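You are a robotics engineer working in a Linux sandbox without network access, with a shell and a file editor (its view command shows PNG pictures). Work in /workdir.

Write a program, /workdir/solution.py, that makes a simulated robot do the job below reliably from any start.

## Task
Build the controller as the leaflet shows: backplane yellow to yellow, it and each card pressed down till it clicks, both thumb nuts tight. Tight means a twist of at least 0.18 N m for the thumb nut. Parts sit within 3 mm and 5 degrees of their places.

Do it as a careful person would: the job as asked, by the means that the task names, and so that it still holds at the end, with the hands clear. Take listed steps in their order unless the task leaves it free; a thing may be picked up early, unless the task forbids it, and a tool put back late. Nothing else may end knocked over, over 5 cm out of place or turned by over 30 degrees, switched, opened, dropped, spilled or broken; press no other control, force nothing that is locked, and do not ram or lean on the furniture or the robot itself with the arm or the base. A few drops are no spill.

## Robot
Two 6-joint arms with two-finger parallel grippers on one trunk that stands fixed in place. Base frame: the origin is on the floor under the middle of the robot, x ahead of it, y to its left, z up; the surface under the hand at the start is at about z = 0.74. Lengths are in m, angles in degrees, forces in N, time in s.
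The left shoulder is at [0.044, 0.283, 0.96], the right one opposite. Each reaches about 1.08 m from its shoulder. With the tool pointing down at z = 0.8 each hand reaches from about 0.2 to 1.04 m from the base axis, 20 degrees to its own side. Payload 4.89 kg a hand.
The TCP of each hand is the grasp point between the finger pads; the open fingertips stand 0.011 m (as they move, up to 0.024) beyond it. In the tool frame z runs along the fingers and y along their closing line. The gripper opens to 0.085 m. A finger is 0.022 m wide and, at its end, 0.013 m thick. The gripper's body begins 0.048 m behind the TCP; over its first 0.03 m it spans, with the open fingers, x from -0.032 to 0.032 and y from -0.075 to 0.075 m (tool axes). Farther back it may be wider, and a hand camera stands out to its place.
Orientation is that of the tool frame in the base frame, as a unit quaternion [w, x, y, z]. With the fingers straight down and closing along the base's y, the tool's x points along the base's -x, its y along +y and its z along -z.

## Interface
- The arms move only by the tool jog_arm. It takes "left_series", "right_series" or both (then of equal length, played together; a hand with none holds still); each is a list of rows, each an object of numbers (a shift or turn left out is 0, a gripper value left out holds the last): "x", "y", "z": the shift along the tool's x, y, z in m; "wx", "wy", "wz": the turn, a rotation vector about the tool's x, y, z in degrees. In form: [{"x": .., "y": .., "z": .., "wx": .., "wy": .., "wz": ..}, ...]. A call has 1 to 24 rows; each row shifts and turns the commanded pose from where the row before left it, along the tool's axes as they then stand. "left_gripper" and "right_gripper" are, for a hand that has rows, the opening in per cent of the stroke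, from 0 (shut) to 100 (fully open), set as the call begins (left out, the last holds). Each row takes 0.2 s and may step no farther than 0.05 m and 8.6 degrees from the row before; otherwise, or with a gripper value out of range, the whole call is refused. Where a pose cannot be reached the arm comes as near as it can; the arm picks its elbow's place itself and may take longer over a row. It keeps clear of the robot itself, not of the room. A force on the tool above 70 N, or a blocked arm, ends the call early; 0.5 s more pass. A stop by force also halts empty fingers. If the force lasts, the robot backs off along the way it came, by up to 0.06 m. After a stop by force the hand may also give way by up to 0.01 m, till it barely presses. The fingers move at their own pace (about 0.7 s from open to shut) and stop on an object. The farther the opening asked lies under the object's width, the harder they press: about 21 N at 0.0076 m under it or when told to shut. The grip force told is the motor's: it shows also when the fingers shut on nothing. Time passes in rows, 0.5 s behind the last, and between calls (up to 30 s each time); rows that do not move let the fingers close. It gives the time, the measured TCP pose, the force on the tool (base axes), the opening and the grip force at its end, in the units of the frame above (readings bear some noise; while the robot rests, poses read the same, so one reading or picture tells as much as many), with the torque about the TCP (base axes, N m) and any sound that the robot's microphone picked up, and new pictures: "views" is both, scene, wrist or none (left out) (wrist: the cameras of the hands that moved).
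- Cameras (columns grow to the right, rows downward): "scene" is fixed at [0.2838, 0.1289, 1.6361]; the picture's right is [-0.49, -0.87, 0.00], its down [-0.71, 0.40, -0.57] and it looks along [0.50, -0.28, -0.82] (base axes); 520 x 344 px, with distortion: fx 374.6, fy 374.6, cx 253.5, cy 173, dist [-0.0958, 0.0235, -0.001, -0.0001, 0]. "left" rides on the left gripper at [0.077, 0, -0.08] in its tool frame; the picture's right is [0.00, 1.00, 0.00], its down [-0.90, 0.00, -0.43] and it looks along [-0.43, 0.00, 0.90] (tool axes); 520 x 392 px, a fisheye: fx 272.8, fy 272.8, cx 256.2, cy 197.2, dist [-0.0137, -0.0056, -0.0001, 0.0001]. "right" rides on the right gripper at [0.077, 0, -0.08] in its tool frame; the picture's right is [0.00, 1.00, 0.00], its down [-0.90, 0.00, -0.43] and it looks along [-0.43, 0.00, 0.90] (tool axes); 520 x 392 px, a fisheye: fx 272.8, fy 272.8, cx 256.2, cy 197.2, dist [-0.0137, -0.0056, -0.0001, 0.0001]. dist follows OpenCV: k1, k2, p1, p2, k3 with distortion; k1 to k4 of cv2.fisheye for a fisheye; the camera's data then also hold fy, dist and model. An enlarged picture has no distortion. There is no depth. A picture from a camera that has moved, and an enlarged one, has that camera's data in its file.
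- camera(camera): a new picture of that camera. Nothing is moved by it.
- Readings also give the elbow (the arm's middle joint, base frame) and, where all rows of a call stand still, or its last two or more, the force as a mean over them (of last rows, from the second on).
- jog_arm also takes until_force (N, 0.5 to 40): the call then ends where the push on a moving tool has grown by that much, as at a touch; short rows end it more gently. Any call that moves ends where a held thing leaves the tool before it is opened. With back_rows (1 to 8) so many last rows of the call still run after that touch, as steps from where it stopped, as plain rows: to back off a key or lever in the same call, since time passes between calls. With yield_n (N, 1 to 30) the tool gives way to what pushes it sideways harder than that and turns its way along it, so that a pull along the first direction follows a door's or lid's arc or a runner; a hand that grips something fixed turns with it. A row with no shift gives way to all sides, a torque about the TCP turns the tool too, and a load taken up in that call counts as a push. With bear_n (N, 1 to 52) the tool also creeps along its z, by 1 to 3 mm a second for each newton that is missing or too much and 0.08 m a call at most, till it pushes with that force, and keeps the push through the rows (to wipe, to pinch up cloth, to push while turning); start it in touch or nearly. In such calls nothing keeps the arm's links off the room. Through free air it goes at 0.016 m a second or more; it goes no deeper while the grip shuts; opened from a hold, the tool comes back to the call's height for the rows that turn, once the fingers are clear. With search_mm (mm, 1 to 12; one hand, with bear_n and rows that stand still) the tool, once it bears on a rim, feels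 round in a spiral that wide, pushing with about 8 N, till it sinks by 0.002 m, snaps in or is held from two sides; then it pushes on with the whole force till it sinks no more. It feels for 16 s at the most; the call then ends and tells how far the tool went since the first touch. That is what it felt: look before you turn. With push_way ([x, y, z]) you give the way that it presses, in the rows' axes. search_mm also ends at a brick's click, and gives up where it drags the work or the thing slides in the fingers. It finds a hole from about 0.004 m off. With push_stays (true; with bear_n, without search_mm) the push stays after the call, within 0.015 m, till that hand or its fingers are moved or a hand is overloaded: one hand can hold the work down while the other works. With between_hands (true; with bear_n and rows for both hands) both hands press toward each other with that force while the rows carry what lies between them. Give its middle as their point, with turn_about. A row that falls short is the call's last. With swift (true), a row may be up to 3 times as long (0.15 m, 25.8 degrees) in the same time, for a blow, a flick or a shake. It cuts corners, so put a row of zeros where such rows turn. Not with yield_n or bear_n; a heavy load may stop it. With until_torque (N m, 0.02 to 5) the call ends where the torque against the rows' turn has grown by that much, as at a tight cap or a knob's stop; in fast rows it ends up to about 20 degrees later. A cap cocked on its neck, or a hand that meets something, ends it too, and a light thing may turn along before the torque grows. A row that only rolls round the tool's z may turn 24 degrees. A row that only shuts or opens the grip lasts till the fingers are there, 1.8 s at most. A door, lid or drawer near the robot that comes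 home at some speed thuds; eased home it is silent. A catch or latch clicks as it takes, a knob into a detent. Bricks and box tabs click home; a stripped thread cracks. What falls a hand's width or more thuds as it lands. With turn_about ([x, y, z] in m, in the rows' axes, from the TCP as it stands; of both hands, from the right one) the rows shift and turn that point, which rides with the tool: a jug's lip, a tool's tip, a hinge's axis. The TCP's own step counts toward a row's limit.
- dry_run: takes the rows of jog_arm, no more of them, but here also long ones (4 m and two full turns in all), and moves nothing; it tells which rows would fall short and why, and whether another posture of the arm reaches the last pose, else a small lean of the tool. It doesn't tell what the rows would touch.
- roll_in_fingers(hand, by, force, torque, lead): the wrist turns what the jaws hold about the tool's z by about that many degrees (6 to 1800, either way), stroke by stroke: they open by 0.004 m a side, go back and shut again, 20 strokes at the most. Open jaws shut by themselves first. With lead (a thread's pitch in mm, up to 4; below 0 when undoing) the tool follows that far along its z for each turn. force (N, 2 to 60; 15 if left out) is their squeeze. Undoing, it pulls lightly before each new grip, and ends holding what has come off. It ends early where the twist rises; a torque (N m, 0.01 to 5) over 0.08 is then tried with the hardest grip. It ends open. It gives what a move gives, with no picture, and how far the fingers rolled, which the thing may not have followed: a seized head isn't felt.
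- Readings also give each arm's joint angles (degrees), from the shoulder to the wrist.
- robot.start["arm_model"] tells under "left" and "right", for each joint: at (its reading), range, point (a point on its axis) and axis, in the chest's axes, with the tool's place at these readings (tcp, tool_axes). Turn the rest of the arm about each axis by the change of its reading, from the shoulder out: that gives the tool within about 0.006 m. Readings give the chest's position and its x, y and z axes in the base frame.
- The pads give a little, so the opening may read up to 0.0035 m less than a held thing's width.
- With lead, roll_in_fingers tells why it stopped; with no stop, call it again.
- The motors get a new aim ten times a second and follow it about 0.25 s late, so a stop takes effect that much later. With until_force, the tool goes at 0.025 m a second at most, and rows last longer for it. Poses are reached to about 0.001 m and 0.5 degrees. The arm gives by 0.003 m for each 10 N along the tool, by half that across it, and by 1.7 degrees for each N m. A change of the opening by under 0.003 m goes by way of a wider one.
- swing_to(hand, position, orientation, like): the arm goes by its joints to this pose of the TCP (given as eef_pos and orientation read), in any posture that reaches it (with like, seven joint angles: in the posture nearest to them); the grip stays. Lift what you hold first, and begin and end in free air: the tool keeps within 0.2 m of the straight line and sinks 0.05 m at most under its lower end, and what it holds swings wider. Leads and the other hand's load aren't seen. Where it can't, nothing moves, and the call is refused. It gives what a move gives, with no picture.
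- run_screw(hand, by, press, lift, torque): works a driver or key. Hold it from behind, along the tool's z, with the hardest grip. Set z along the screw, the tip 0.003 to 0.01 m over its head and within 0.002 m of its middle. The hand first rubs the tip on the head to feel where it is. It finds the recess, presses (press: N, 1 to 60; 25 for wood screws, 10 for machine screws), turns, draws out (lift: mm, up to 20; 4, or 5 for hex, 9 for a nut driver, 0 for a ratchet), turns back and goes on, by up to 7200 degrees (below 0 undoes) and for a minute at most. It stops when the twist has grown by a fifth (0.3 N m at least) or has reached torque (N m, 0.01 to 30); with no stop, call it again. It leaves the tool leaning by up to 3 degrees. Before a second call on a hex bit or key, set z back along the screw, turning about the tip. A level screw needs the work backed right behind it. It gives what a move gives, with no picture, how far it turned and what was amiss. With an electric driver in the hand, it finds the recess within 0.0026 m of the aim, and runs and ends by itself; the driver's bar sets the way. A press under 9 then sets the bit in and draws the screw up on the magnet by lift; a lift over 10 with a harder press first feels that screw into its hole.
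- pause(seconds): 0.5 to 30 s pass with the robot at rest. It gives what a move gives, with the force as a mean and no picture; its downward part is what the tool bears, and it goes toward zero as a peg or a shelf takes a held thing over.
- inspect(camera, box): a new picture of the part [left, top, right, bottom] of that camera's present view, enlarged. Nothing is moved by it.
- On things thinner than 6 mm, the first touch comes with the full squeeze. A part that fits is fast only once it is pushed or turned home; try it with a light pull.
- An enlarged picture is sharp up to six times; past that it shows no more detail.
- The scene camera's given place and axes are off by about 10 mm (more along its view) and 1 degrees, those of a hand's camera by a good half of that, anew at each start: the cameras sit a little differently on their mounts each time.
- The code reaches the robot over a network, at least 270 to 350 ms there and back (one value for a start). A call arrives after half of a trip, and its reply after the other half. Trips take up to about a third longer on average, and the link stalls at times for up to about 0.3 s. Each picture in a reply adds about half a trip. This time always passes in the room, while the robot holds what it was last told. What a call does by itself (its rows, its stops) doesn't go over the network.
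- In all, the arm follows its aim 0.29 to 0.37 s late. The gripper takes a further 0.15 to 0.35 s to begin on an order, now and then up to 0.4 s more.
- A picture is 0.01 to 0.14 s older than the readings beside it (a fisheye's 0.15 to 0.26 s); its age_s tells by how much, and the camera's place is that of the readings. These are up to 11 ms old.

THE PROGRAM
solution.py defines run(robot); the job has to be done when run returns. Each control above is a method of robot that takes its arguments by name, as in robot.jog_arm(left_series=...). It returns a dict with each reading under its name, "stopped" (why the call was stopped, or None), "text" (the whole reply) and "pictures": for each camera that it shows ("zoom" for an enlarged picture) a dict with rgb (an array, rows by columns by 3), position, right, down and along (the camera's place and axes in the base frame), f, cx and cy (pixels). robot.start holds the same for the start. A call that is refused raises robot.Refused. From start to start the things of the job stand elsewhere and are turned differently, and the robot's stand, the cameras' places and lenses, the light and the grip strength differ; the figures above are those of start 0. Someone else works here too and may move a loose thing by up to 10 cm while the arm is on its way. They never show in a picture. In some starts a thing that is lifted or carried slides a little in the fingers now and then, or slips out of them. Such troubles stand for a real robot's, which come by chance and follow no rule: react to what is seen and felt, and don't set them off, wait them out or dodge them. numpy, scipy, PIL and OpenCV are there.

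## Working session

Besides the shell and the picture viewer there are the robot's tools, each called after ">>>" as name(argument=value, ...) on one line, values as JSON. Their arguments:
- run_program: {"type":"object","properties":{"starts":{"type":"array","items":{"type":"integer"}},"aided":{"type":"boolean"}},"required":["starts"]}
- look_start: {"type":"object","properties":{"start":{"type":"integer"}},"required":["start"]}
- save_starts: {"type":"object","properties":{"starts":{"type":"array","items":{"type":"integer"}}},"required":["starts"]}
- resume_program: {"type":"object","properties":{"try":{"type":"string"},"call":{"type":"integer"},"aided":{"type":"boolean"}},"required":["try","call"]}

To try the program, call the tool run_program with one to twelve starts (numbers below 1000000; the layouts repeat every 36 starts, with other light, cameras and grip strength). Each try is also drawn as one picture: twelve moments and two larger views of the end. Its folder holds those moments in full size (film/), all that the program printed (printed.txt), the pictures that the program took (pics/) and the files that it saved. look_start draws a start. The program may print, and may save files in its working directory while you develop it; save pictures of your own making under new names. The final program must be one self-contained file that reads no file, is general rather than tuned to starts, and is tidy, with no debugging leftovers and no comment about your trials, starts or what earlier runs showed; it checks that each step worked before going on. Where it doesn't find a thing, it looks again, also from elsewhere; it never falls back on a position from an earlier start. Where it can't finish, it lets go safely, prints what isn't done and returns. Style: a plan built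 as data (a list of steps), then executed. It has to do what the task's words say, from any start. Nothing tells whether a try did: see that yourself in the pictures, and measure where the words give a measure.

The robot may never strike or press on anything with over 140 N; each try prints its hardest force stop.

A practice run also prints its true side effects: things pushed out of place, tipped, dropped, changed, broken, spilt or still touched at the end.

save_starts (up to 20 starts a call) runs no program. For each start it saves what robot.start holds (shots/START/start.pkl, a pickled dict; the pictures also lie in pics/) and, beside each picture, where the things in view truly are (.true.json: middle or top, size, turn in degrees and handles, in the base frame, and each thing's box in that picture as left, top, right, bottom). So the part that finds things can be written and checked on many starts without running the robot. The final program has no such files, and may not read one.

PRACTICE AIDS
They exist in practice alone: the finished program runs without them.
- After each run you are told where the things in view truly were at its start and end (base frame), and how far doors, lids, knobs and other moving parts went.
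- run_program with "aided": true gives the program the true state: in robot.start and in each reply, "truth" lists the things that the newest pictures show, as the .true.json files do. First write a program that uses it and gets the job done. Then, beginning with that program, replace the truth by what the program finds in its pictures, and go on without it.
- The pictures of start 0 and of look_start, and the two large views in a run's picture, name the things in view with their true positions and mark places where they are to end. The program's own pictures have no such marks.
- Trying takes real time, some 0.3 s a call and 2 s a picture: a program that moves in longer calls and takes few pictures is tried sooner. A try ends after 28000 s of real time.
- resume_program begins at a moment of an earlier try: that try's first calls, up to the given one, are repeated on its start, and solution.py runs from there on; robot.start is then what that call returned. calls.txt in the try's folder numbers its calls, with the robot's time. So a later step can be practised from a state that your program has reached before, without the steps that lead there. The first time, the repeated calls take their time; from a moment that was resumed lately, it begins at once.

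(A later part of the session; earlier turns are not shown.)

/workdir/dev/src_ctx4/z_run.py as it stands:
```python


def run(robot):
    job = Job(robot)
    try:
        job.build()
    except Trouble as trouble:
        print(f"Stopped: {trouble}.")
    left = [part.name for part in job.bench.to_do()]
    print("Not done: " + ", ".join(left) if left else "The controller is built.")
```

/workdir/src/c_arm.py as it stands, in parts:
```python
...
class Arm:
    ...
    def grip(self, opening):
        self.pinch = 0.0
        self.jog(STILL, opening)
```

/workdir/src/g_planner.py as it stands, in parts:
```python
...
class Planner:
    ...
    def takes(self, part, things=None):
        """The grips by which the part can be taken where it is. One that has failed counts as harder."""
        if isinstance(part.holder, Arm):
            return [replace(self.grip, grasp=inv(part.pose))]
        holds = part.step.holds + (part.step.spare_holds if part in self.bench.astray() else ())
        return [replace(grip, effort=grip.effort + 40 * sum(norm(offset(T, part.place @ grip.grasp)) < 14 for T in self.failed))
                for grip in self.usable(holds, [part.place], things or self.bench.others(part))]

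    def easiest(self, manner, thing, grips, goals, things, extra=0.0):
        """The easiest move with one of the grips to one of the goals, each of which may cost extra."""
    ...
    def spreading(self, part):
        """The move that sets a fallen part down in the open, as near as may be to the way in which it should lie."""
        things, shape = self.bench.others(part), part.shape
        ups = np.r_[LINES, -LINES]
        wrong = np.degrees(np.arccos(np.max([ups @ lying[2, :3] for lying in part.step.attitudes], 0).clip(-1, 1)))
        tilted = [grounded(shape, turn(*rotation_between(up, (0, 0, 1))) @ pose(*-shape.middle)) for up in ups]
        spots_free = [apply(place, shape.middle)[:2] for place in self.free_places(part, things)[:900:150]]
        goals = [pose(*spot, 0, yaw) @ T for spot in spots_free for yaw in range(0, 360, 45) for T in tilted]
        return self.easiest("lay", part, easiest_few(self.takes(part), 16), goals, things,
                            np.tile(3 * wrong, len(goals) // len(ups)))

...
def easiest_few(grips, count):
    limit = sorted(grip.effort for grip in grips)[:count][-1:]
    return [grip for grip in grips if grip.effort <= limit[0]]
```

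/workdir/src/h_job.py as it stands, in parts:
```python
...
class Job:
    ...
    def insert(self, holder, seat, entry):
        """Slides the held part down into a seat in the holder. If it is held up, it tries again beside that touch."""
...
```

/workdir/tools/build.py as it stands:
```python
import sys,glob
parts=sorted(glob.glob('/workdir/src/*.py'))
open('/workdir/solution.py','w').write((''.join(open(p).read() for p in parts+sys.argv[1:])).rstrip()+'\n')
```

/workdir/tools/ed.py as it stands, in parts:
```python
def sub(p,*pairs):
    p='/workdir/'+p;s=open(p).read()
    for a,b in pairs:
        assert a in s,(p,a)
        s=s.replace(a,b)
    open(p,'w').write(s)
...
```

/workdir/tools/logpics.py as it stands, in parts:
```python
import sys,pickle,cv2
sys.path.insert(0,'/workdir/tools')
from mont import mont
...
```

```bash
cd /workdir && cat src/h_job.py src/z_run.py; cat dev/hook.py; cat dev/inject.py
```

```text
# ---------------------------------------------------------------- the job

PARK = {"right": pose(520, -480, 1050) @ DOWN, "left": pose(520, 480, 1050) @ DOWN}
LOOKOUTS = ({"right": ((760, -260), (760, -520)), "left": ((760, 260), (760, 0))},
            {"left": ((680, -120), (840, 130)), "right": ((840, -130), (840, -400), (660, -620))})
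LEANS = ((0, 0), (0, -22), (25, -8), (0, 22), (-25, -8))
STIFFNESS, PITCH = 2.3, 1.0


class Job:
    """Carries out the plan."""

    def __init__(self, robot):
        self.robot, self.bench = robot, Bench()
        self.planner = Planner(self.bench)
        self.sounds = collections.Counter()
        self.arms = {side: Arm(robot, side, self.sounds) for side in SIDES}
        self.arm = self.arms["left"]
        self.lenses = {side: View(arm, robot.start["pictures"][side]) for side, arm in self.arms.items()}
        self.fast, self.open_latches = [], 0

    @property
    def load(self):
        return next((thing for thing in self.bench.things if thing.holder is self.arm), None)

    @property
    def latched(self):
        """How many latches hold, by what has been heard."""
        return self.sounds["snap"] - self.sounds["pop"]

    # ---- moving

    def travel(self, target, opening=None):
        """Goes up, and over all things to above the target."""
        arm, way = self.arm, self.bench.course(self.arm, target)
        if self.load and way[0][2, 3] > arm.T[2, 3] + 1:
            arm.move(raised(arm.T, min(way[0][2, 3] - arm.T[2, 3], self.planner.grip.hold.rise)), step=10)
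        if norm(offset(arm.T, way[0])) > 1:
            arm.move(way[0], step=20)
        arm.move(*way[1:], rest=2, opening=opening)

    def creep(self, target, force=6.0, step=5.0, slack=0.5):
        """Goes slowly to a pose near things. It may touch one within the slack."""
        for _ in range(3):
            if not self.arm.feel(target, force, step, rest=2) or norm(offset(self.arm.T, target)) < slack:
                return
            if norm(self.arm.force) > force / 2:
                break
        raise Trouble("something is in the way")

    def use(self, side):
        """Parks the other arm."""
        if self.arm.side != side:
            self.travel(PARK[self.arm.side])
        self.arm = self.arms[side]

    # ---- looking

    def wide_views(self, points, height):
        views = []
        for x, y in points:
            self.travel(pose(x, y, height) @ DOWN)
            views.append(View(self.arm, self.arm.listen(self.robot.camera(camera=self.arm.side))["pictures"][self.arm.side]))
        return views

    def enlarged(self, middle, size):
        left, top = np.clip(np.subtract(middle, size / 2), 0, (520 - size, 392 - size)).astype(int).tolist()
        reply = self.robot.inspect(camera=self.arm.side, box=[left, top, left + size, top + size])
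        return View(self.arm, self.arm.listen(reply)["pictures"]["zoom"])

    def close_up(self, thing, margin):
        """An enlarged view of the thing and of that much around it."""
        frame = inv(self.arm.T @ self.arm.mount) @ thing.place
        points = apply(frame, corners(thing.shape.bounds + np.outer([-margin, margin], [1, 1, 0])))
        pixels = np.clip(self.lenses[self.arm.side].project(points), (70, 10), (450, 370))
        size = max(np.ptp(pixels, axis=0).max(), 26000 / norm(points.mean(0)))
        return self.enlarged((pixels.min(0) + pixels.max(0)) / 2, int(min(size, 360)))

    def look_around(self, spot, distance, span):
        """Views of that span around the spot from several sides."""
        views = []
        for lean in LEANS:
            T = turn(*lean) @ DOWN
            T[:3, 3] = spot - distance * (T @ turn(y=-15))[:3, 2] - T[:3, :3] @ MOUNT[:3, 3]
            self.travel(T, STROKE)
            point, lens = apply(inv(self.arm.T @ self.arm.mount), spot), self.lenses[self.arm.side]
            views.append(self.enlarged(lens.project(point), int(np.clip(span * lens.f / norm(point), 80, 360))))
        return views

    def calibrate(self):
        for shift in (0, 130, 260):
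            self.travel(pose(x=shift) @ PARK[self.arm.side], STROKE)
            if calibrate(self.enlarged((256, 197), 340)) > 0.7:
                return
        raise Stuck(f"the {self.arm.side} camera does not show its fingers")

    def overview(self):
        """Wide views of the whole table, and more of them each time."""
        views = []
        for lookouts in LOOKOUTS:
            for side, points in lookouts.items():
                self.use(side)
                views += self.wide_views(points, 1050)
                self.arm.table_colour = table_colour([view for view in views if view.arm is self.arm])
            yield views

    def survey(self):
        """Calibrates both cameras and finds all things."""
        self.calibrate()
        self.use("right")
        self.calibrate()
        for views in self.overview():
            self.bench.survey(views)
            if not self.bench.sought:
                return
        raise Stuck("can't find the " + ", ".join(thing.name for thing in self.bench.sought))

    def locate(self, thing, span, view=None, doubt=ON_TABLE):
        """Corrects the place of a thing that stands on the table, and looks around if it isn't there."""
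        things, before, view = self.bench.things, thing.pose, view or self.close_up(thing, span + 10)
        match(view, thing, things, (span, span, 0, 0, 0, 0 if thing.shape is NUT else span / 3), doubt)
        there = recognised([view], thing, things) if thing.step else support([view], thing, things) > 0.5
        thing.pose = on_table(thing.pose) if there else before
        if not there:
            self.look_for(thing)
            raise Trouble(f"the {thing.name} lay elsewhere")

    def look_for(self, thing):
        """Searches for the thing from above and around its last place."""
        views = []
        for shifts in (((-60, -70), (-60, 70)), ((30, 0), (-150, 0)), ((0, -220), (0, 220))):
            views += self.wide_views(thing.place[:2, 3] + shifts, 1030)
            if self.bench.find(views, thing):
                return
        if not thing.step:
            raise Stuck(f"can't find the {thing.name}")
        self.bench.lose(thing)

    def recover(self, part):
        """Finds a part that has fallen: near the place where it was last, else where something lies on the table."""
        bench = self.bench
        strays = (spot for views in self.overview() for spot in bench.strays(views))
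        for x, y, _ in itertools.chain([apply(part.pose, part.shape.middle)], strays):
            self.use(min(SIDES, key=lambda side: max(800, norm(SHOULDER[side][:2] - (x, y))) - (side == self.arm.side)))
            spot = np.array([x, y, TABLE + 50])
            views = self.look_around(spot, 290, 220 if part.shape is NUT else 320)
            fit(views, {bench.cage: np.multiply(ON_TABLE, 0.2)}, bench.things)
            for part.pose in bench.guesses(views, part, spot):
                span = max(160, norm(np.ptp(part.shape.bounds, axis=0)) + 30)
                if bench.confirm(self.look_around(apply(part.pose, part.shape.middle), 200, span), part):
                    return
        raise Stuck(f"can't find the {part.name}")

    # ---- taking

    def reach_for(self, move):
        """Brings the open fingers around the thing."""
        bench, thing, grip = self.bench, move.thing, move.grip
        astray = thing in bench.astray()

        def hover():
            return backed(thing.place @ grip.grasp, HOVER)

        self.use(grip.side)
        self.travel(hover(), grip.hold.opening)
        if not astray:
            self.locate(thing.holder or thing, 12)
            if self.planner.efforts([grip], [thing.place], bench.others(thing)) == np.inf:
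                raise Trouble(f"the {thing.name} needs another grip")
            self.travel(hover())
        try:
            self.creep(hover())
        except Trouble:
            self.give_up(move, astray)
        if astray:
            fit([self.close_up(thing, 10)], {thing: (2, 2, 2, 1, 1, 1)}, bench.things, (8, 6, 4, 3, 2, 2))
        elif thing.holder:
            match(self.close_up(thing, 10), thing, bench.things, (3, 3, 0, 0, 0, 0), (1.5, 1.5, 0.7, 0.3, 0.5, 0.5))
        else:
            self.locate(thing, 4)
        for aside in (0, 2, -2):
            with contextlib.suppress(Trouble):
                self.creep(hover() @ pose(y=aside))
                return self.creep(thing.place @ grip.grasp @ pose(y=aside), 4, 2.5, slack=4 if astray else 1.5)
        self.give_up(move, astray)

    def give_up(self, move, lost):
        """Draws back from a grip that has failed. A part whose place is in doubt has to be looked for anew."""
        self.planner.failed.append(move.thing.place @ move.grip.grasp)
        self.arm.grip(move.grip.hold.opening)
        self.arm.move(backed(self.arm.T, HOVER), step=8)
        if lost and move.thing.step:
            self.bench.lose(move.thing)
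        raise Trouble(f"the fingers missed the {move.thing.name}")

    def grasp(self, move):
        self.reach_for(move)
        arm, thing, grip = self.arm, move.thing, move.grip
        arm.grip(0)
        if not max(-4, -grip.hold.width / 2) < arm.width - grip.hold.width < 2.5:
            self.give_up(move, lost=True)
        held = inv(arm.T) @ thing.place
        thing.pose, thing.holder = pose(y=(inv(grip.grasp) - held)[1, 3]) @ held, arm
        arm.pinch, self.planner.grip = arm.width, grip

    # ---- putting

    def let_go(self, holder=None):
        """Opens the fingers and draws them back."""
        thing, arm = self.load, self.arm
        arm.grip(self.planner.grip.hold.release)
        thing.hand_to(holder)
        arm.move(backed(arm.T, HOVER), step=8)

    def lay_down(self, goal):
        part, arm = self.load, self.arm
        self.travel(goal @ inv(part.pose))
        self.creep(raised(goal @ inv(part.pose), 10), slack=4)
        arm.feel(raised(arm.T, -16), 3, 1.5)
        self.let_go()
        if tilt_of(goal) < 1 and not part.step.drop:
            part.pose = on_table(part.pose)
        else:
            self.bench.lose(part)

    def ease(self, latched, limit):
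        """Presses down by small steps and gives way sideways. Tells whether nothing snapped or held it up."""
        arm = self.arm
        for _ in range(6):
            if self.latched > latched or arm.force[2] > limit:
                return False
            aside = arm.force[:2] * 0.2 * (1 - 1 / max(1, norm(arm.force[:2])))
            arm.move(pose(*aside, -0.7) @ arm.T, rest=3)
        return self.latched <= latched and arm.force[2] < limit

    def slide_down(self, floor, entry, drop=0):
        """Lowers the hand till it is drop over the floor, a latch snaps or it is held up. Gives its height then."""
        arm, latched = self.arm, self.latched
        for height, step in ((entry - 6, 1.5), (10, 4), (-6, 1.2)):
            level = floor + (max(height, drop) if drop else height)
            while arm.T[2, 3] > level + 0.1 and self.latched <= latched:
                if arm.feel(raised(arm.T, level - arm.T[2, 3]), 3, step) and not self.ease(latched, 5 if drop else 8):
                    return arm.T[2, 3] + max(0, arm.force[2]) / STIFFNESS - floor
        return arm.T[2, 3] - floor

    def insert(self, holder, seat, entry):
        """Slides the held part down into a seat in the holder. If it is held up, it tries again beside that touch."""
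        part, arm, aside = self.load, self.arm, 0

        def target(*miss):
            return holder.pose @ pose(*miss) @ seat @ inv(part.pose)

        self.travel(raised(target(), entry + HOVER))
        if arm.T[2, 3] > target()[2, 3] + entry + HOVER + 1:
            self.locate(holder, 12)
            self.travel(raised(target(), entry + HOVER))
        for along in (0, 0, 0, 1.5, -1.5, 0, 2.5, -2.5):
            self.creep(raised(target(), entry + 8), slack=6)
            view = self.close_up(part, 35)
            self.locate(holder, 5, view, (2, 2, 0.05, 0.05, 0.05, 0.4))
            match_held(view, part, self.bench.things)
            arm.move(raised(target(along, aside), entry + 8), step=5, angle=2)
            height = self.slide_down(target()[2, 3], entry, part.step.drop)
            if -5 < height < (entry - 10 if part.step.drop else 4):
                return
            aside -= (2 if part.step.drop else 1) * np.sign(apply(inv(holder.pose), arm.touch)[1])
            arm.move(raised(arm.T, entry + 8 - height), step=4)
        raise Trouble(f"the {part.name} doesn't go in")

    def catch_thread(self, seat):
        """Sets the held nut on its stud and turns it, till a light pull shows that the thread has caught."""
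        nut, arm = self.load, self.arm
        for attempt in range(6):
            self.insert(self.bench.cage, seat, 0)
            if attempt > 1:
                arm.jog(STILL, bear_n=6, search_mm=3)
            arm.jog([{"wz": -20.0}] * 3 + [{"wz": 20.0}] * 7 + STILL, bear_n=5, turn_about=list(nut.pose[:3, 3] / 1000))
            arm.resync()
            arm.move(raised(arm.T, 5), step=1, rest=3)
            if arm.force[2] < -2:
                return
        raise Trouble(f"the thread of the {nut.name} doesn't catch")

    def screw(self, start):
        """Runs the held nut down from that pose in the cage, and tightens it on the bar."""
        nut, arm, turns, stop = self.load, self.arm, 0, ""
        arm.pinch = 0.0
        arm.jog(STILL, bear_n=5)
        for _ in range(5):
            if not stop and turns < 10:
                reply = arm.take(self.robot.roll_in_fingers(hand=arm.side, by=1800, lead=PITCH, torque=0.3))
                turns, stop = turns + reply["fingers rolled"] / 360, reply["stopped"] or ""
        arm.resync()
        self.let_go(self.bench.cage)
        nut.pose = raised(start, -min(turns * PITCH, 6))
        if "torque asked for" not in stop or nut.pose[2, 3] > nut.step.z - 3:
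            self.bench.lose(nut)
            raise Trouble(f"the {nut.name} did not come tight")
        self.fast.append(nut)

    def tighten(self, nut):
        """Tightens a nut that is already on its stud."""
        grips, start = self.planner.usable(BY_NUT[:1], [nut.place], self.bench.others(nut)), nut.pose
        if not grips:
            raise Stuck(f"the {nut.name} is out of reach")
        self.grasp(Move("screw", nut, easiest_few(grips, 1)[0]))
        self.screw(start)

    def install(self, goal):
        """Takes the held part to its seat. One that slides in guides is let go in them, to be pressed down after."""
        part, step, cage = self.load, self.load.step, self.bench.cage
        seat = inv(cage.pose) @ goal
        if step.finish == "screw":
            self.catch_thread(seat)
            return self.screw(seat)
        self.insert(cage, seat, step.entry)
        self.let_go(cage)
        part.pose = seat
        if not step.drop:
            self.fast.append(part)

    def park(self, goal):
        """Stands the held part in a slot."""
        part = self.load
        holder = min(self.bench.slots(part), key=lambda slot: norm(slot[1] - goal))[0]
        slot = inv(holder.pose) @ goal
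        self.insert(holder, slot, 15 + part.step.drop)
        self.let_go(holder)
        part.pose = slot

    def press(self, part):
        """Presses a part in the cage down with the shut fingers."""
        hold = Hold([part.step.top], ALONG_X + ALONG_Y, 35, (0, 0, 0), 25)
        grip = min(self.planner.usable([hold], [part.place], self.bench.others(part)), default=None,
                   key=lambda grip: grip.effort + 0.1 * norm(offset(self.arms[grip.side].T, part.place @ grip.grasp)))
        if grip:
            target = part.place @ grip.grasp
            self.use(grip.side)
            self.travel(target, 0)
            latched = self.latched
            self.arm.feel(raised(target, 8), 4, 5)
            height = self.slide_down(target[2, 3], 0)
            self.arm.move(raised(self.arm.T, HOVER), step=8)
            if abs(height) > 4 and self.latched <= latched and part not in self.fast:
                self.bench.lose(part)
                raise Trouble(f"the {part.name} is not in its seat")

    def secure(self):
        """Presses down what has just been put in, and then the parts before it as long as a latch is open."""
        seated = [part for part in self.bench.parts if part.holder is self.bench.cage]
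        latching = [part for part in seated if part.step.finish == "click"]
        for part in seated[::-1]:
            if part not in self.fast and part.step.finish == "screw":
                self.tighten(part)
            elif part not in self.fast:
                self.press(part)
                self.fast.append(part)
        for part in latching[::-1]:
            if self.latched + self.open_latches < len(latching):
                self.press(part)
        self.open_latches = max(0, len(latching) - self.latched)

    def drag(self, goal):
        cage, way = self.load, offset(self.load.place, goal) * [1, 1, 0, 0, 0, 1]
        self.arm.feel(nudged(cage.place, way) @ inv(cage.pose), 20, 5)
        self.let_go()
        cage.pose = on_table(cage.pose)
        for part in self.bench.astray():
            self.bench.lose(part)
        self.locate(cage, 12)

    def rake(self, move):
        self.reach_for(move)
        pull = (move.goal @ move.grip.grasp - self.arm.T)[:2, 3]
        self.arm.feel(move.goal @ move.grip.grasp, 8, 5)
        move.thing.pose = pose(*pull * (1 - RAKE_GAP / norm(pull))) @ move.thing.pose
        self.arm.move(raised(self.arm.T, HOVER), step=8)
        self.locate(move.thing, 12)

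    # ---- the whole

    def carry_out(self, move):
        if move.manner == "rake":
            return self.rake(move)
        if not self.load:
            self.grasp(move)
        {"install": self.install, "park": self.park, "lay": self.lay_down, "drag": self.drag}[move.manner](move.goal)

    def advance(self):
        """Does the next thing. Tells whether there was one to do."""
        bench = self.bench
        for part in bench.parts:
            if part not in bench.things:
                self.recover(part)
        move = self.planner.rescue()
        if not (move or self.load):
            self.secure()
            if not bench.to_do():
                return False
            move = self.planner.next_move()
        if not move:
            raise Stuck("the next part is out of reach")
        self.carry_out(move)
        return True

    def build(self):
        self.survey()
        troubles = 0
        for _ in range(5 * len(PLAN)):
            try:
                if not self.advance():
                    return
            except Trouble as trouble:
                print(f"Trouble: {trouble}.")
                troubles += 1
                if self.load is self.bench.cage:
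                    self.let_go()
                elif self.load and self.arm.dropped:
                    self.bench.lose(self.load)
                    self.arm.grip(self.planner.grip.hold.release)
                if troubles > 15:
                    break
        raise Stuck("too much went wrong")

    def withdraw(self):
        """Sets down whatever is still held, and takes the hand clear."""
        if self.load:
            with contextlib.suppress(Trouble):
                move = self.planner.staging(self.load) or self.planner.spreading(self.load)
                self.lay_down(move.goal) if move else self.arm.feel(raised(self.arm.T, -300), 3, 5)
        with contextlib.suppress(Trouble):
            if self.load:
                self.let_go()
            self.travel(PARK[self.arm.side])


def run(robot):
    job = Job(robot)
    try:
        job.build()
    except (Stuck, Trouble) as reason:
        print(f"Stopped: {reason}.")
    job.withdraw()
    left = [part.name for part in job.bench.parts if part not in job.fast]
    left += [f"{job.open_latches} latch(es) not heard to click"] * bool(job.open_latches)
    print("Not done: " + ", ".join(left) if left else "The controller is built.")


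# ================================================================ dev hook
import pickle, time, traceback, functools
np.set_printoptions(suppress=True, precision=1, linewidth=200)
DEV = dict(job=None, n=0, t=0, truth=[])
def _state(job):
    def h(t): return None if t.holder is None else t.holder.side if isinstance(t.holder, Arm) else job.bench.things.index(t.holder)
    names = {id(v): k for k, v in globals().items() if isinstance(v, Shape)} | {id(v): f"CARDS['{k}']" for k, v in CARDS.items()}
    return dict(things=[(t.name, names[id(t.shape)], t.pose.copy(), h(t), job.bench.parts.index(t) if t in job.bench.parts else None) for t in job.bench.things],
                arms={s: (a.T.copy(), a.mount.copy(), a.table_colour, a.width) for s, a in job.arms.items()}, side=job.arm.side)
class _Robot:
    def __init__(s, robot): s.r = robot; s.start = robot.start; s.Refused = robot.Refused; s.calls = 0
    def __getattr__(s, name):
        def call(**kw):
            reply = getattr(s.r, name)(**kw); s.calls += 1
            DEV['t'] = reply.get('time', DEV['t'])
            odd = [l[:170] for l in reply['text'].split('\n') if l.startswith(('heard', 'fingers rolled')) or (l.startswith('stopped') and 'as was asked' not in l)]
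            odd += [l[:250] for l in reply['text'].split('\n') if 'out of reach' in l]
            if odd: say('   !', *odd)
            if name in ('camera', 'inspect'):
                t = reply.get('truth'); t = t['things'] if isinstance(t, dict) else t
                DEV['truth'] = t or []
                pic = list(reply['pictures'].values())[0]
                pickle.dump(dict(pic=pic, state=_state(DEV['job']), truth=t, call=s.calls), open(f"view{DEV['n']:03}.pkl", 'wb')); DEV['n'] += 1
            return reply
        return call
def say(*a): _print(f"[{DEV['job'].robot.calls} {DEV['t']:.0f}s v{DEV['n'] - 1}]", *a, file=DEV.setdefault('f', open('log.txt', 'a')), flush=True)
_print = print
def print(*a, **k):
    _print(*a, **k); say('>>', *a)
def err(thing):
    c = apply(thing.place, thing.shape.bounds.mean(0)); best = None
    for t in DEV['truth']:
        if thing.name.split()[0] in t['name'] and (thing.name != 'card rack'):
            d = c - np.array(t['centre']) * 1000
            if best is None or norm(d) < norm(best[0]): best = d, (yaw_of(thing.place) - t['yaw'] + 90) % 180 - 90, t['tilt']
    return '' if best is None else f"err {best[0]} yaw {best[1]:.1f} tilt {best[2]}"
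_match = best_fit
def best_fit(view, t, things, *a):
    before = t.pose; _match(view, t, things, *a)
    say('  fit', t.name, 'HELD' if isinstance(t.holder, Arm) else '', untwist(inv(before) @ t.pose), f"sup {support([view], t, things):.2f} col {colour_match([view], t, things):.2f}", err(t))
def _trace(cls, name, show):
    f = getattr(cls, name)
    @functools.wraps(f)
    def g(self, *a, **k):
        t0 = time.process_time(); out = f(self, *a, **k); text = show(self, a, out, time.process_time() - t0)
        if text: say(text)
        return out
    setattr(cls, name, g)
def _po(T): return f"{T[:3, 3].round()} yaw {yaw_of(T):.0f} tilt {tilt_of(T):.0f}"
def _mv(m):
    if not m: return 'none'
    return f"{m.manner} {m.thing.name} {m.grip.side} lean {180 - tilt_of(m.thing.place @ m.grip.grasp):.0f} w {m.grip.hold.width:.0f} from {_po(m.thing.place)} to {_po(m.goal)}"
def _next(s, a, o, t):
    job = DEV['job']
    pickle.dump(dict(state=_state(job), table=job.bench.table, clutter=job.bench.clutter, wall=[w.shape.boxes for w in job.bench.wall]), open(f"state{job.robot.calls:03}.pkl", 'wb'))
    return f"== {_mv(o)} ({t:.0f}s)"
_trace(Planner, 'next_move', _next)
_trace(Planner, 'rescue', lambda s, a, o, t: (o or s.bench.astray()) and _next(s, a, o, t) + ' rescue')
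_trace(Arm, 'feel', lambda s, a, o, t: o and f"  touch {s.T[2, 3] - a[0][2, 3]:.1f} short F {s.force}")
_trace(Arm, 'grip', lambda s, a, o, t: f"  grip {a[0]:.0f} {ft(s)}")
def ft(a): return f"Ft {a.T[:3, :3].T @ a.force} M {a.T[:3, :3].T @ a.read('wrist_torque') * 100} w {a.width:.1f}"
_trace(Job, 'ease', lambda s, a, o, t: f"  ease {o} {ft(s.arm)}")
_trace(Job, 'slide_down', lambda s, a, o, t: f"  down at {o:.1f}")
_trace(Job, 'catch_thread', lambda s, a, o, t: f"  caught {ft(s.arm)}")
_trace(Job, 'press', lambda s, a, o, t: f"  pressed {a[0].name} latched {s.latched}")
_trace(Bench, 'find', lambda s, a, o, t: f"  find {a[1].name} {o} {_po(a[1].pose) if o else ''} {t:.0f}s")
_trace(Bench, 'guesses', lambda s, a, o, t: f"  guesses {a[1].name} at {a[2]}: {[_po(T) for T in o]} {t:.0f}s")
_trace(Bench, 'ranked', lambda s, a, o, t: f"    ranked {[(round(float(e[0]), 2), round(tilt_of(e[1]))) for e in o[:5]]} {t:.0f}s")
_trace(Bench, 'strays', lambda s, a, o, t: f"  strays {o}")
_trace(Bench, 'confirm', lambda s, a, o, t: f"  confirm {a[1].name} {o} {_po(a[1].place)} holder {a[1].holder and a[1].holder.name} {err(a[1])} {t:.0f}s")
_init = Job.__init__
def _ini(self, robot):
    DEV['job'] = self; _init(self, _Robot(robot))
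Job.__init__ = _ini
_run = run
def run(robot):
    try: _run(robot)
    except Exception:
        say(traceback.format_exc()); raise


# ================================================================ drop injection
class _Done(BaseException): pass
INJ = dict(left=None, done=collections.Counter(), rng=None)
CAP, FIRST = 1500, (0, 1, 3, 5, 7, 9)
_grasp = Job.grasp
def _gr(self, move):
    if INJ['rng'] is None:
        INJ['rng'] = np.random.default_rng(int(abs(self.robot.start['right_ft_force'][0] * 1000 + self.robot.start['left_eef_pos'][0] * 1e5)))
        INJ['first'] = INJ['rng'].choice(FIRST); say('WINDOW', INJ['first'])
    _grasp(self, move); part = move.thing; INJ['left'] = None
    if part.step and move.manner != 'screw' and not INJ['done'][part]:
        k = self.bench.parts.index(part)
        if k >= INJ['first'] and INJ['rng'].random() < (0.35 if 1 <= k <= 6 and INJ['first'] == 0 else 0.8):
            INJ['left'] = INJ['rng'].uniform(1.5, 7); INJ['done'][part] += 1
Job.grasp = _gr
_follow = Arm.follow
def _fo(self, poses, opening=None, **options):
    job = DEV['job']
    if DEV['t'] > CAP and not job.load: raise _Done
    if INJ['left'] is None or not job.load or not self.pinch: return _follow(self, poses, opening, **options)
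    rows = int(INJ['left'] / 0.2)
    if rows >= len(poses) or options:
        INJ['left'] = None if options else max(0, INJ['left'] - 0.2 * len(poses) - 0.9); return _follow(self, poses, opening, **options)
    INJ['left'] = None
    _follow(self, poses[:max(1, rows)], opening)
    say('DROP', job.load.name, _po(job.load.place))
    self.jog([{'x': 0.0}] * 2, min(85, self.width + 14)); self.jog([{'x': 0.0}] * 2, 0); self.resync()
    if self.dropped: raise Trouble('the part slipped out of the fingers')
    say('CAUGHT', self.width)
    return _follow(self, poses[max(1, rows):] or poses[-1:], opening)
Arm.follow = _fo
_run2 = run
def run(robot):
    try: _run2(robot)
    except _Done: say('CAPPED')
```

```bash
cd /workdir && cat dev/resc.sh; cat dev/resc.py; time bash dev/resc.sh 0.4,9.4,29/15v17,29/15v28,29/29v17
```

```text
cd /workdir; export OMP_NUM_THREADS=1
timeout 560 python3 dev/resc.py 0 2 $1 > /tmp/r0.txt 2>&1 & timeout 560 python3 dev/resc.py 1 2 $1 > /tmp/r1.txt 2>&1; wait; sort -V /tmp/r0.txt /tmp/r1.txt
"""resc.py i n [names]: plays the planner on the fallen-part scenes"""
exec(open('/workdir/dev/plan_all.py').read().split("if __name__")[0])
S=pickle.load(open('/workdir/dev/scenes.pkl','rb'))
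def canon(T): return T@pose(yaw=-np.degrees(np.arctan2(*T[2,:2])))
def load_scene(a):
    d=S[a];st=dict(d['state']);st['arms']={s:(PARK[s],MOUNT,None,85) for s in SIDES};b,arms,_=restore(st)
    b.table=d['table'];b.wall=[Thing('wall',Shape(list(w),spacing=400),pose(z=TABLE)) for w in d['wall']]
    part=b.parts[d['k']]
    if part.shape is NUT: part.pose=canon(part.pose)
    return b,part
def settle(part,goal,rng):
    T=nudged(goal,np.r_[rng.normal(0,2,2),0,0,0,rng.normal(0,2)])
    if part.step.drop:   # rests on two of its boxes
        T=T@turn(y=90)@turn(y=-90) ;best=None
        if abs(tilt_of(T)-90)>25: 
            up=T[:3,0]*np.sign(T[2,0] or 1);T=nudged(T@pose(*part.shape.middle),np.r_[0,0,0,rotation_between(up,(0,0,1))])@pose(*-part.shape.middle)
        T=min((grounded(part.shape,turned(part.shape,T,y=a)) for a in np.arange(-25,25,.5)),key=lambda T:apply(T,(0,0,50))[2])
    else:
        up=max((s*T[:3,k] for k in range(3) for s in (1,-1)),key=lambda v:v[2])
        if part.shape is NUT: T=canon(T);up=T[:3,2] if tilt_of(T)<72 else -T[:3,2] if tilt_of(T)>108 else T[:3,1]
        T=nudged(T,np.r_[0,0,0,rotation_between(up,(0,0,1))])
    return grounded(part.shape,canon(T) if part.shape is NUT else T)
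def play(a,steps=5):
    b,part=load_scene(a);p=Planner(b);out=[];t0=time.time();rng=np.random.default_rng(1);tilt=tilt_of(part.pose);n=len(p.takes(part))
    for k in range(steps):
        if part not in b.astray(): out.append('OK');break
        m=p.rescue()
        if not m: out.append('NONE');break
        t=m.thing
        out.append(f"{m.manner}{'' if t is part else '-'+t.name.split()[0]} {desc(m)}>{180-tilt_of(m.goal@m.grip.grasp):.0f} w{m.grip.hold.width:.0f} e{m.grip.effort:.0f}")
        t.holder=None;t.pose=m.goal.copy() if m.manner in('park','install') else settle(t,m.goal,rng)
        if t.step: b.straighten(t)
    else: out.append('LOOP' if part in b.astray() else 'OK')
    print(a,part.name.split()[0],f't{tilt:.0f} n{n} {time.time()-t0:.0f}s',' | '.join(out),flush=True)
if __name__=='__main__':
    names=sys.argv[3].split(',') if len(sys.argv)>3 else list(S)
    for a in names[int(sys.argv[1])::int(sys.argv[2])]: play(a)
0.4 thumb t76 n14 5s lay l44>59 w27 e52 | OK
9.4 thumb t178 n200 8s lay l3>58 w27 e2 | lay l5>62 w27 e3 | lay l>60 w27 e2 | lay l>60 w27 e1 | lay l>60 w27 e0 | LOOP
29/15v17 thumb t179 n3 11s lay r31>42 w27 e28 | lay r>60 w27 e1 | lay r>60 w27 e0 | lay r>60 w27 e0 | lay r>60 w27 e0 | LOOP
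29/15v28 thumb t91 n179 2s lay r1>43 w27 e13 | OK
29/29v17 thumb t6 n681 1s lay l6>0 w27 e3 | OK
real	0m19.804s
user	0m32.504s
sys	0m1.191s
```

```bash
cd /workdir && cat tools/ed.py && python3 - <<'E'
import sys; sys.path.insert(0,'/workdir/tools')
from ed import *
sub('src/g_planner.py',
("""        return self.easiest("lay", part, easiest_few(self.takes(part), 16), goals, things,
                            np.tile(3 * wrong, len(goals) // len(ups)))""",
"""        grips = sorted(self.takes(part), key=lambda grip: grip.effort)
        return self.easiest("lay", part, grips[::len(grips) // 24 + 1], goals, things,
                            np.tile(3 * wrong, len(goals) // len(ups)))"""))
E
time bash dev/resc.sh 0.4,9.4,29/15v17,29/15v28,29/29v17
```

```text
def sub(p,*pairs):
    p='/workdir/'+p;s=open(p).read()
    for a,b in pairs:
        assert a in s,(p,a)
        s=s.replace(a,b)
    open(p,'w').write(s)
def between_(p,a,b,new):
    p='/workdir/'+p;s=open(p).read();i=s.index(a);j=s.index(b,i) if b else len(s)
    open(p,'w').write(s[:i]+new+s[j:])
0.4 thumb t76 n14 4s lay l44>59 w27 e52 | OK
9.4 thumb t178 n200 4s lay l28>56 w27 e15 | lay l5>57 w27 e14 | OK
29/15v17 thumb t179 n3 8s lay r31>42 w27 e28 | lay r55>39 w27 e32 | lay r15>38 w27 e18 | OK
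29/15v28 thumb t91 n179 3s lay r1>43 w27 e14 | OK
29/29v17 thumb t6 n681 1s lay l6>0 w27 e3 | OK
real	0m16.705s
user	0m26.555s
sys	0m0.497s
```

```bash
cd /workdir && python3 tools/build.py dev/hook.py
```

```text
(no output)
```

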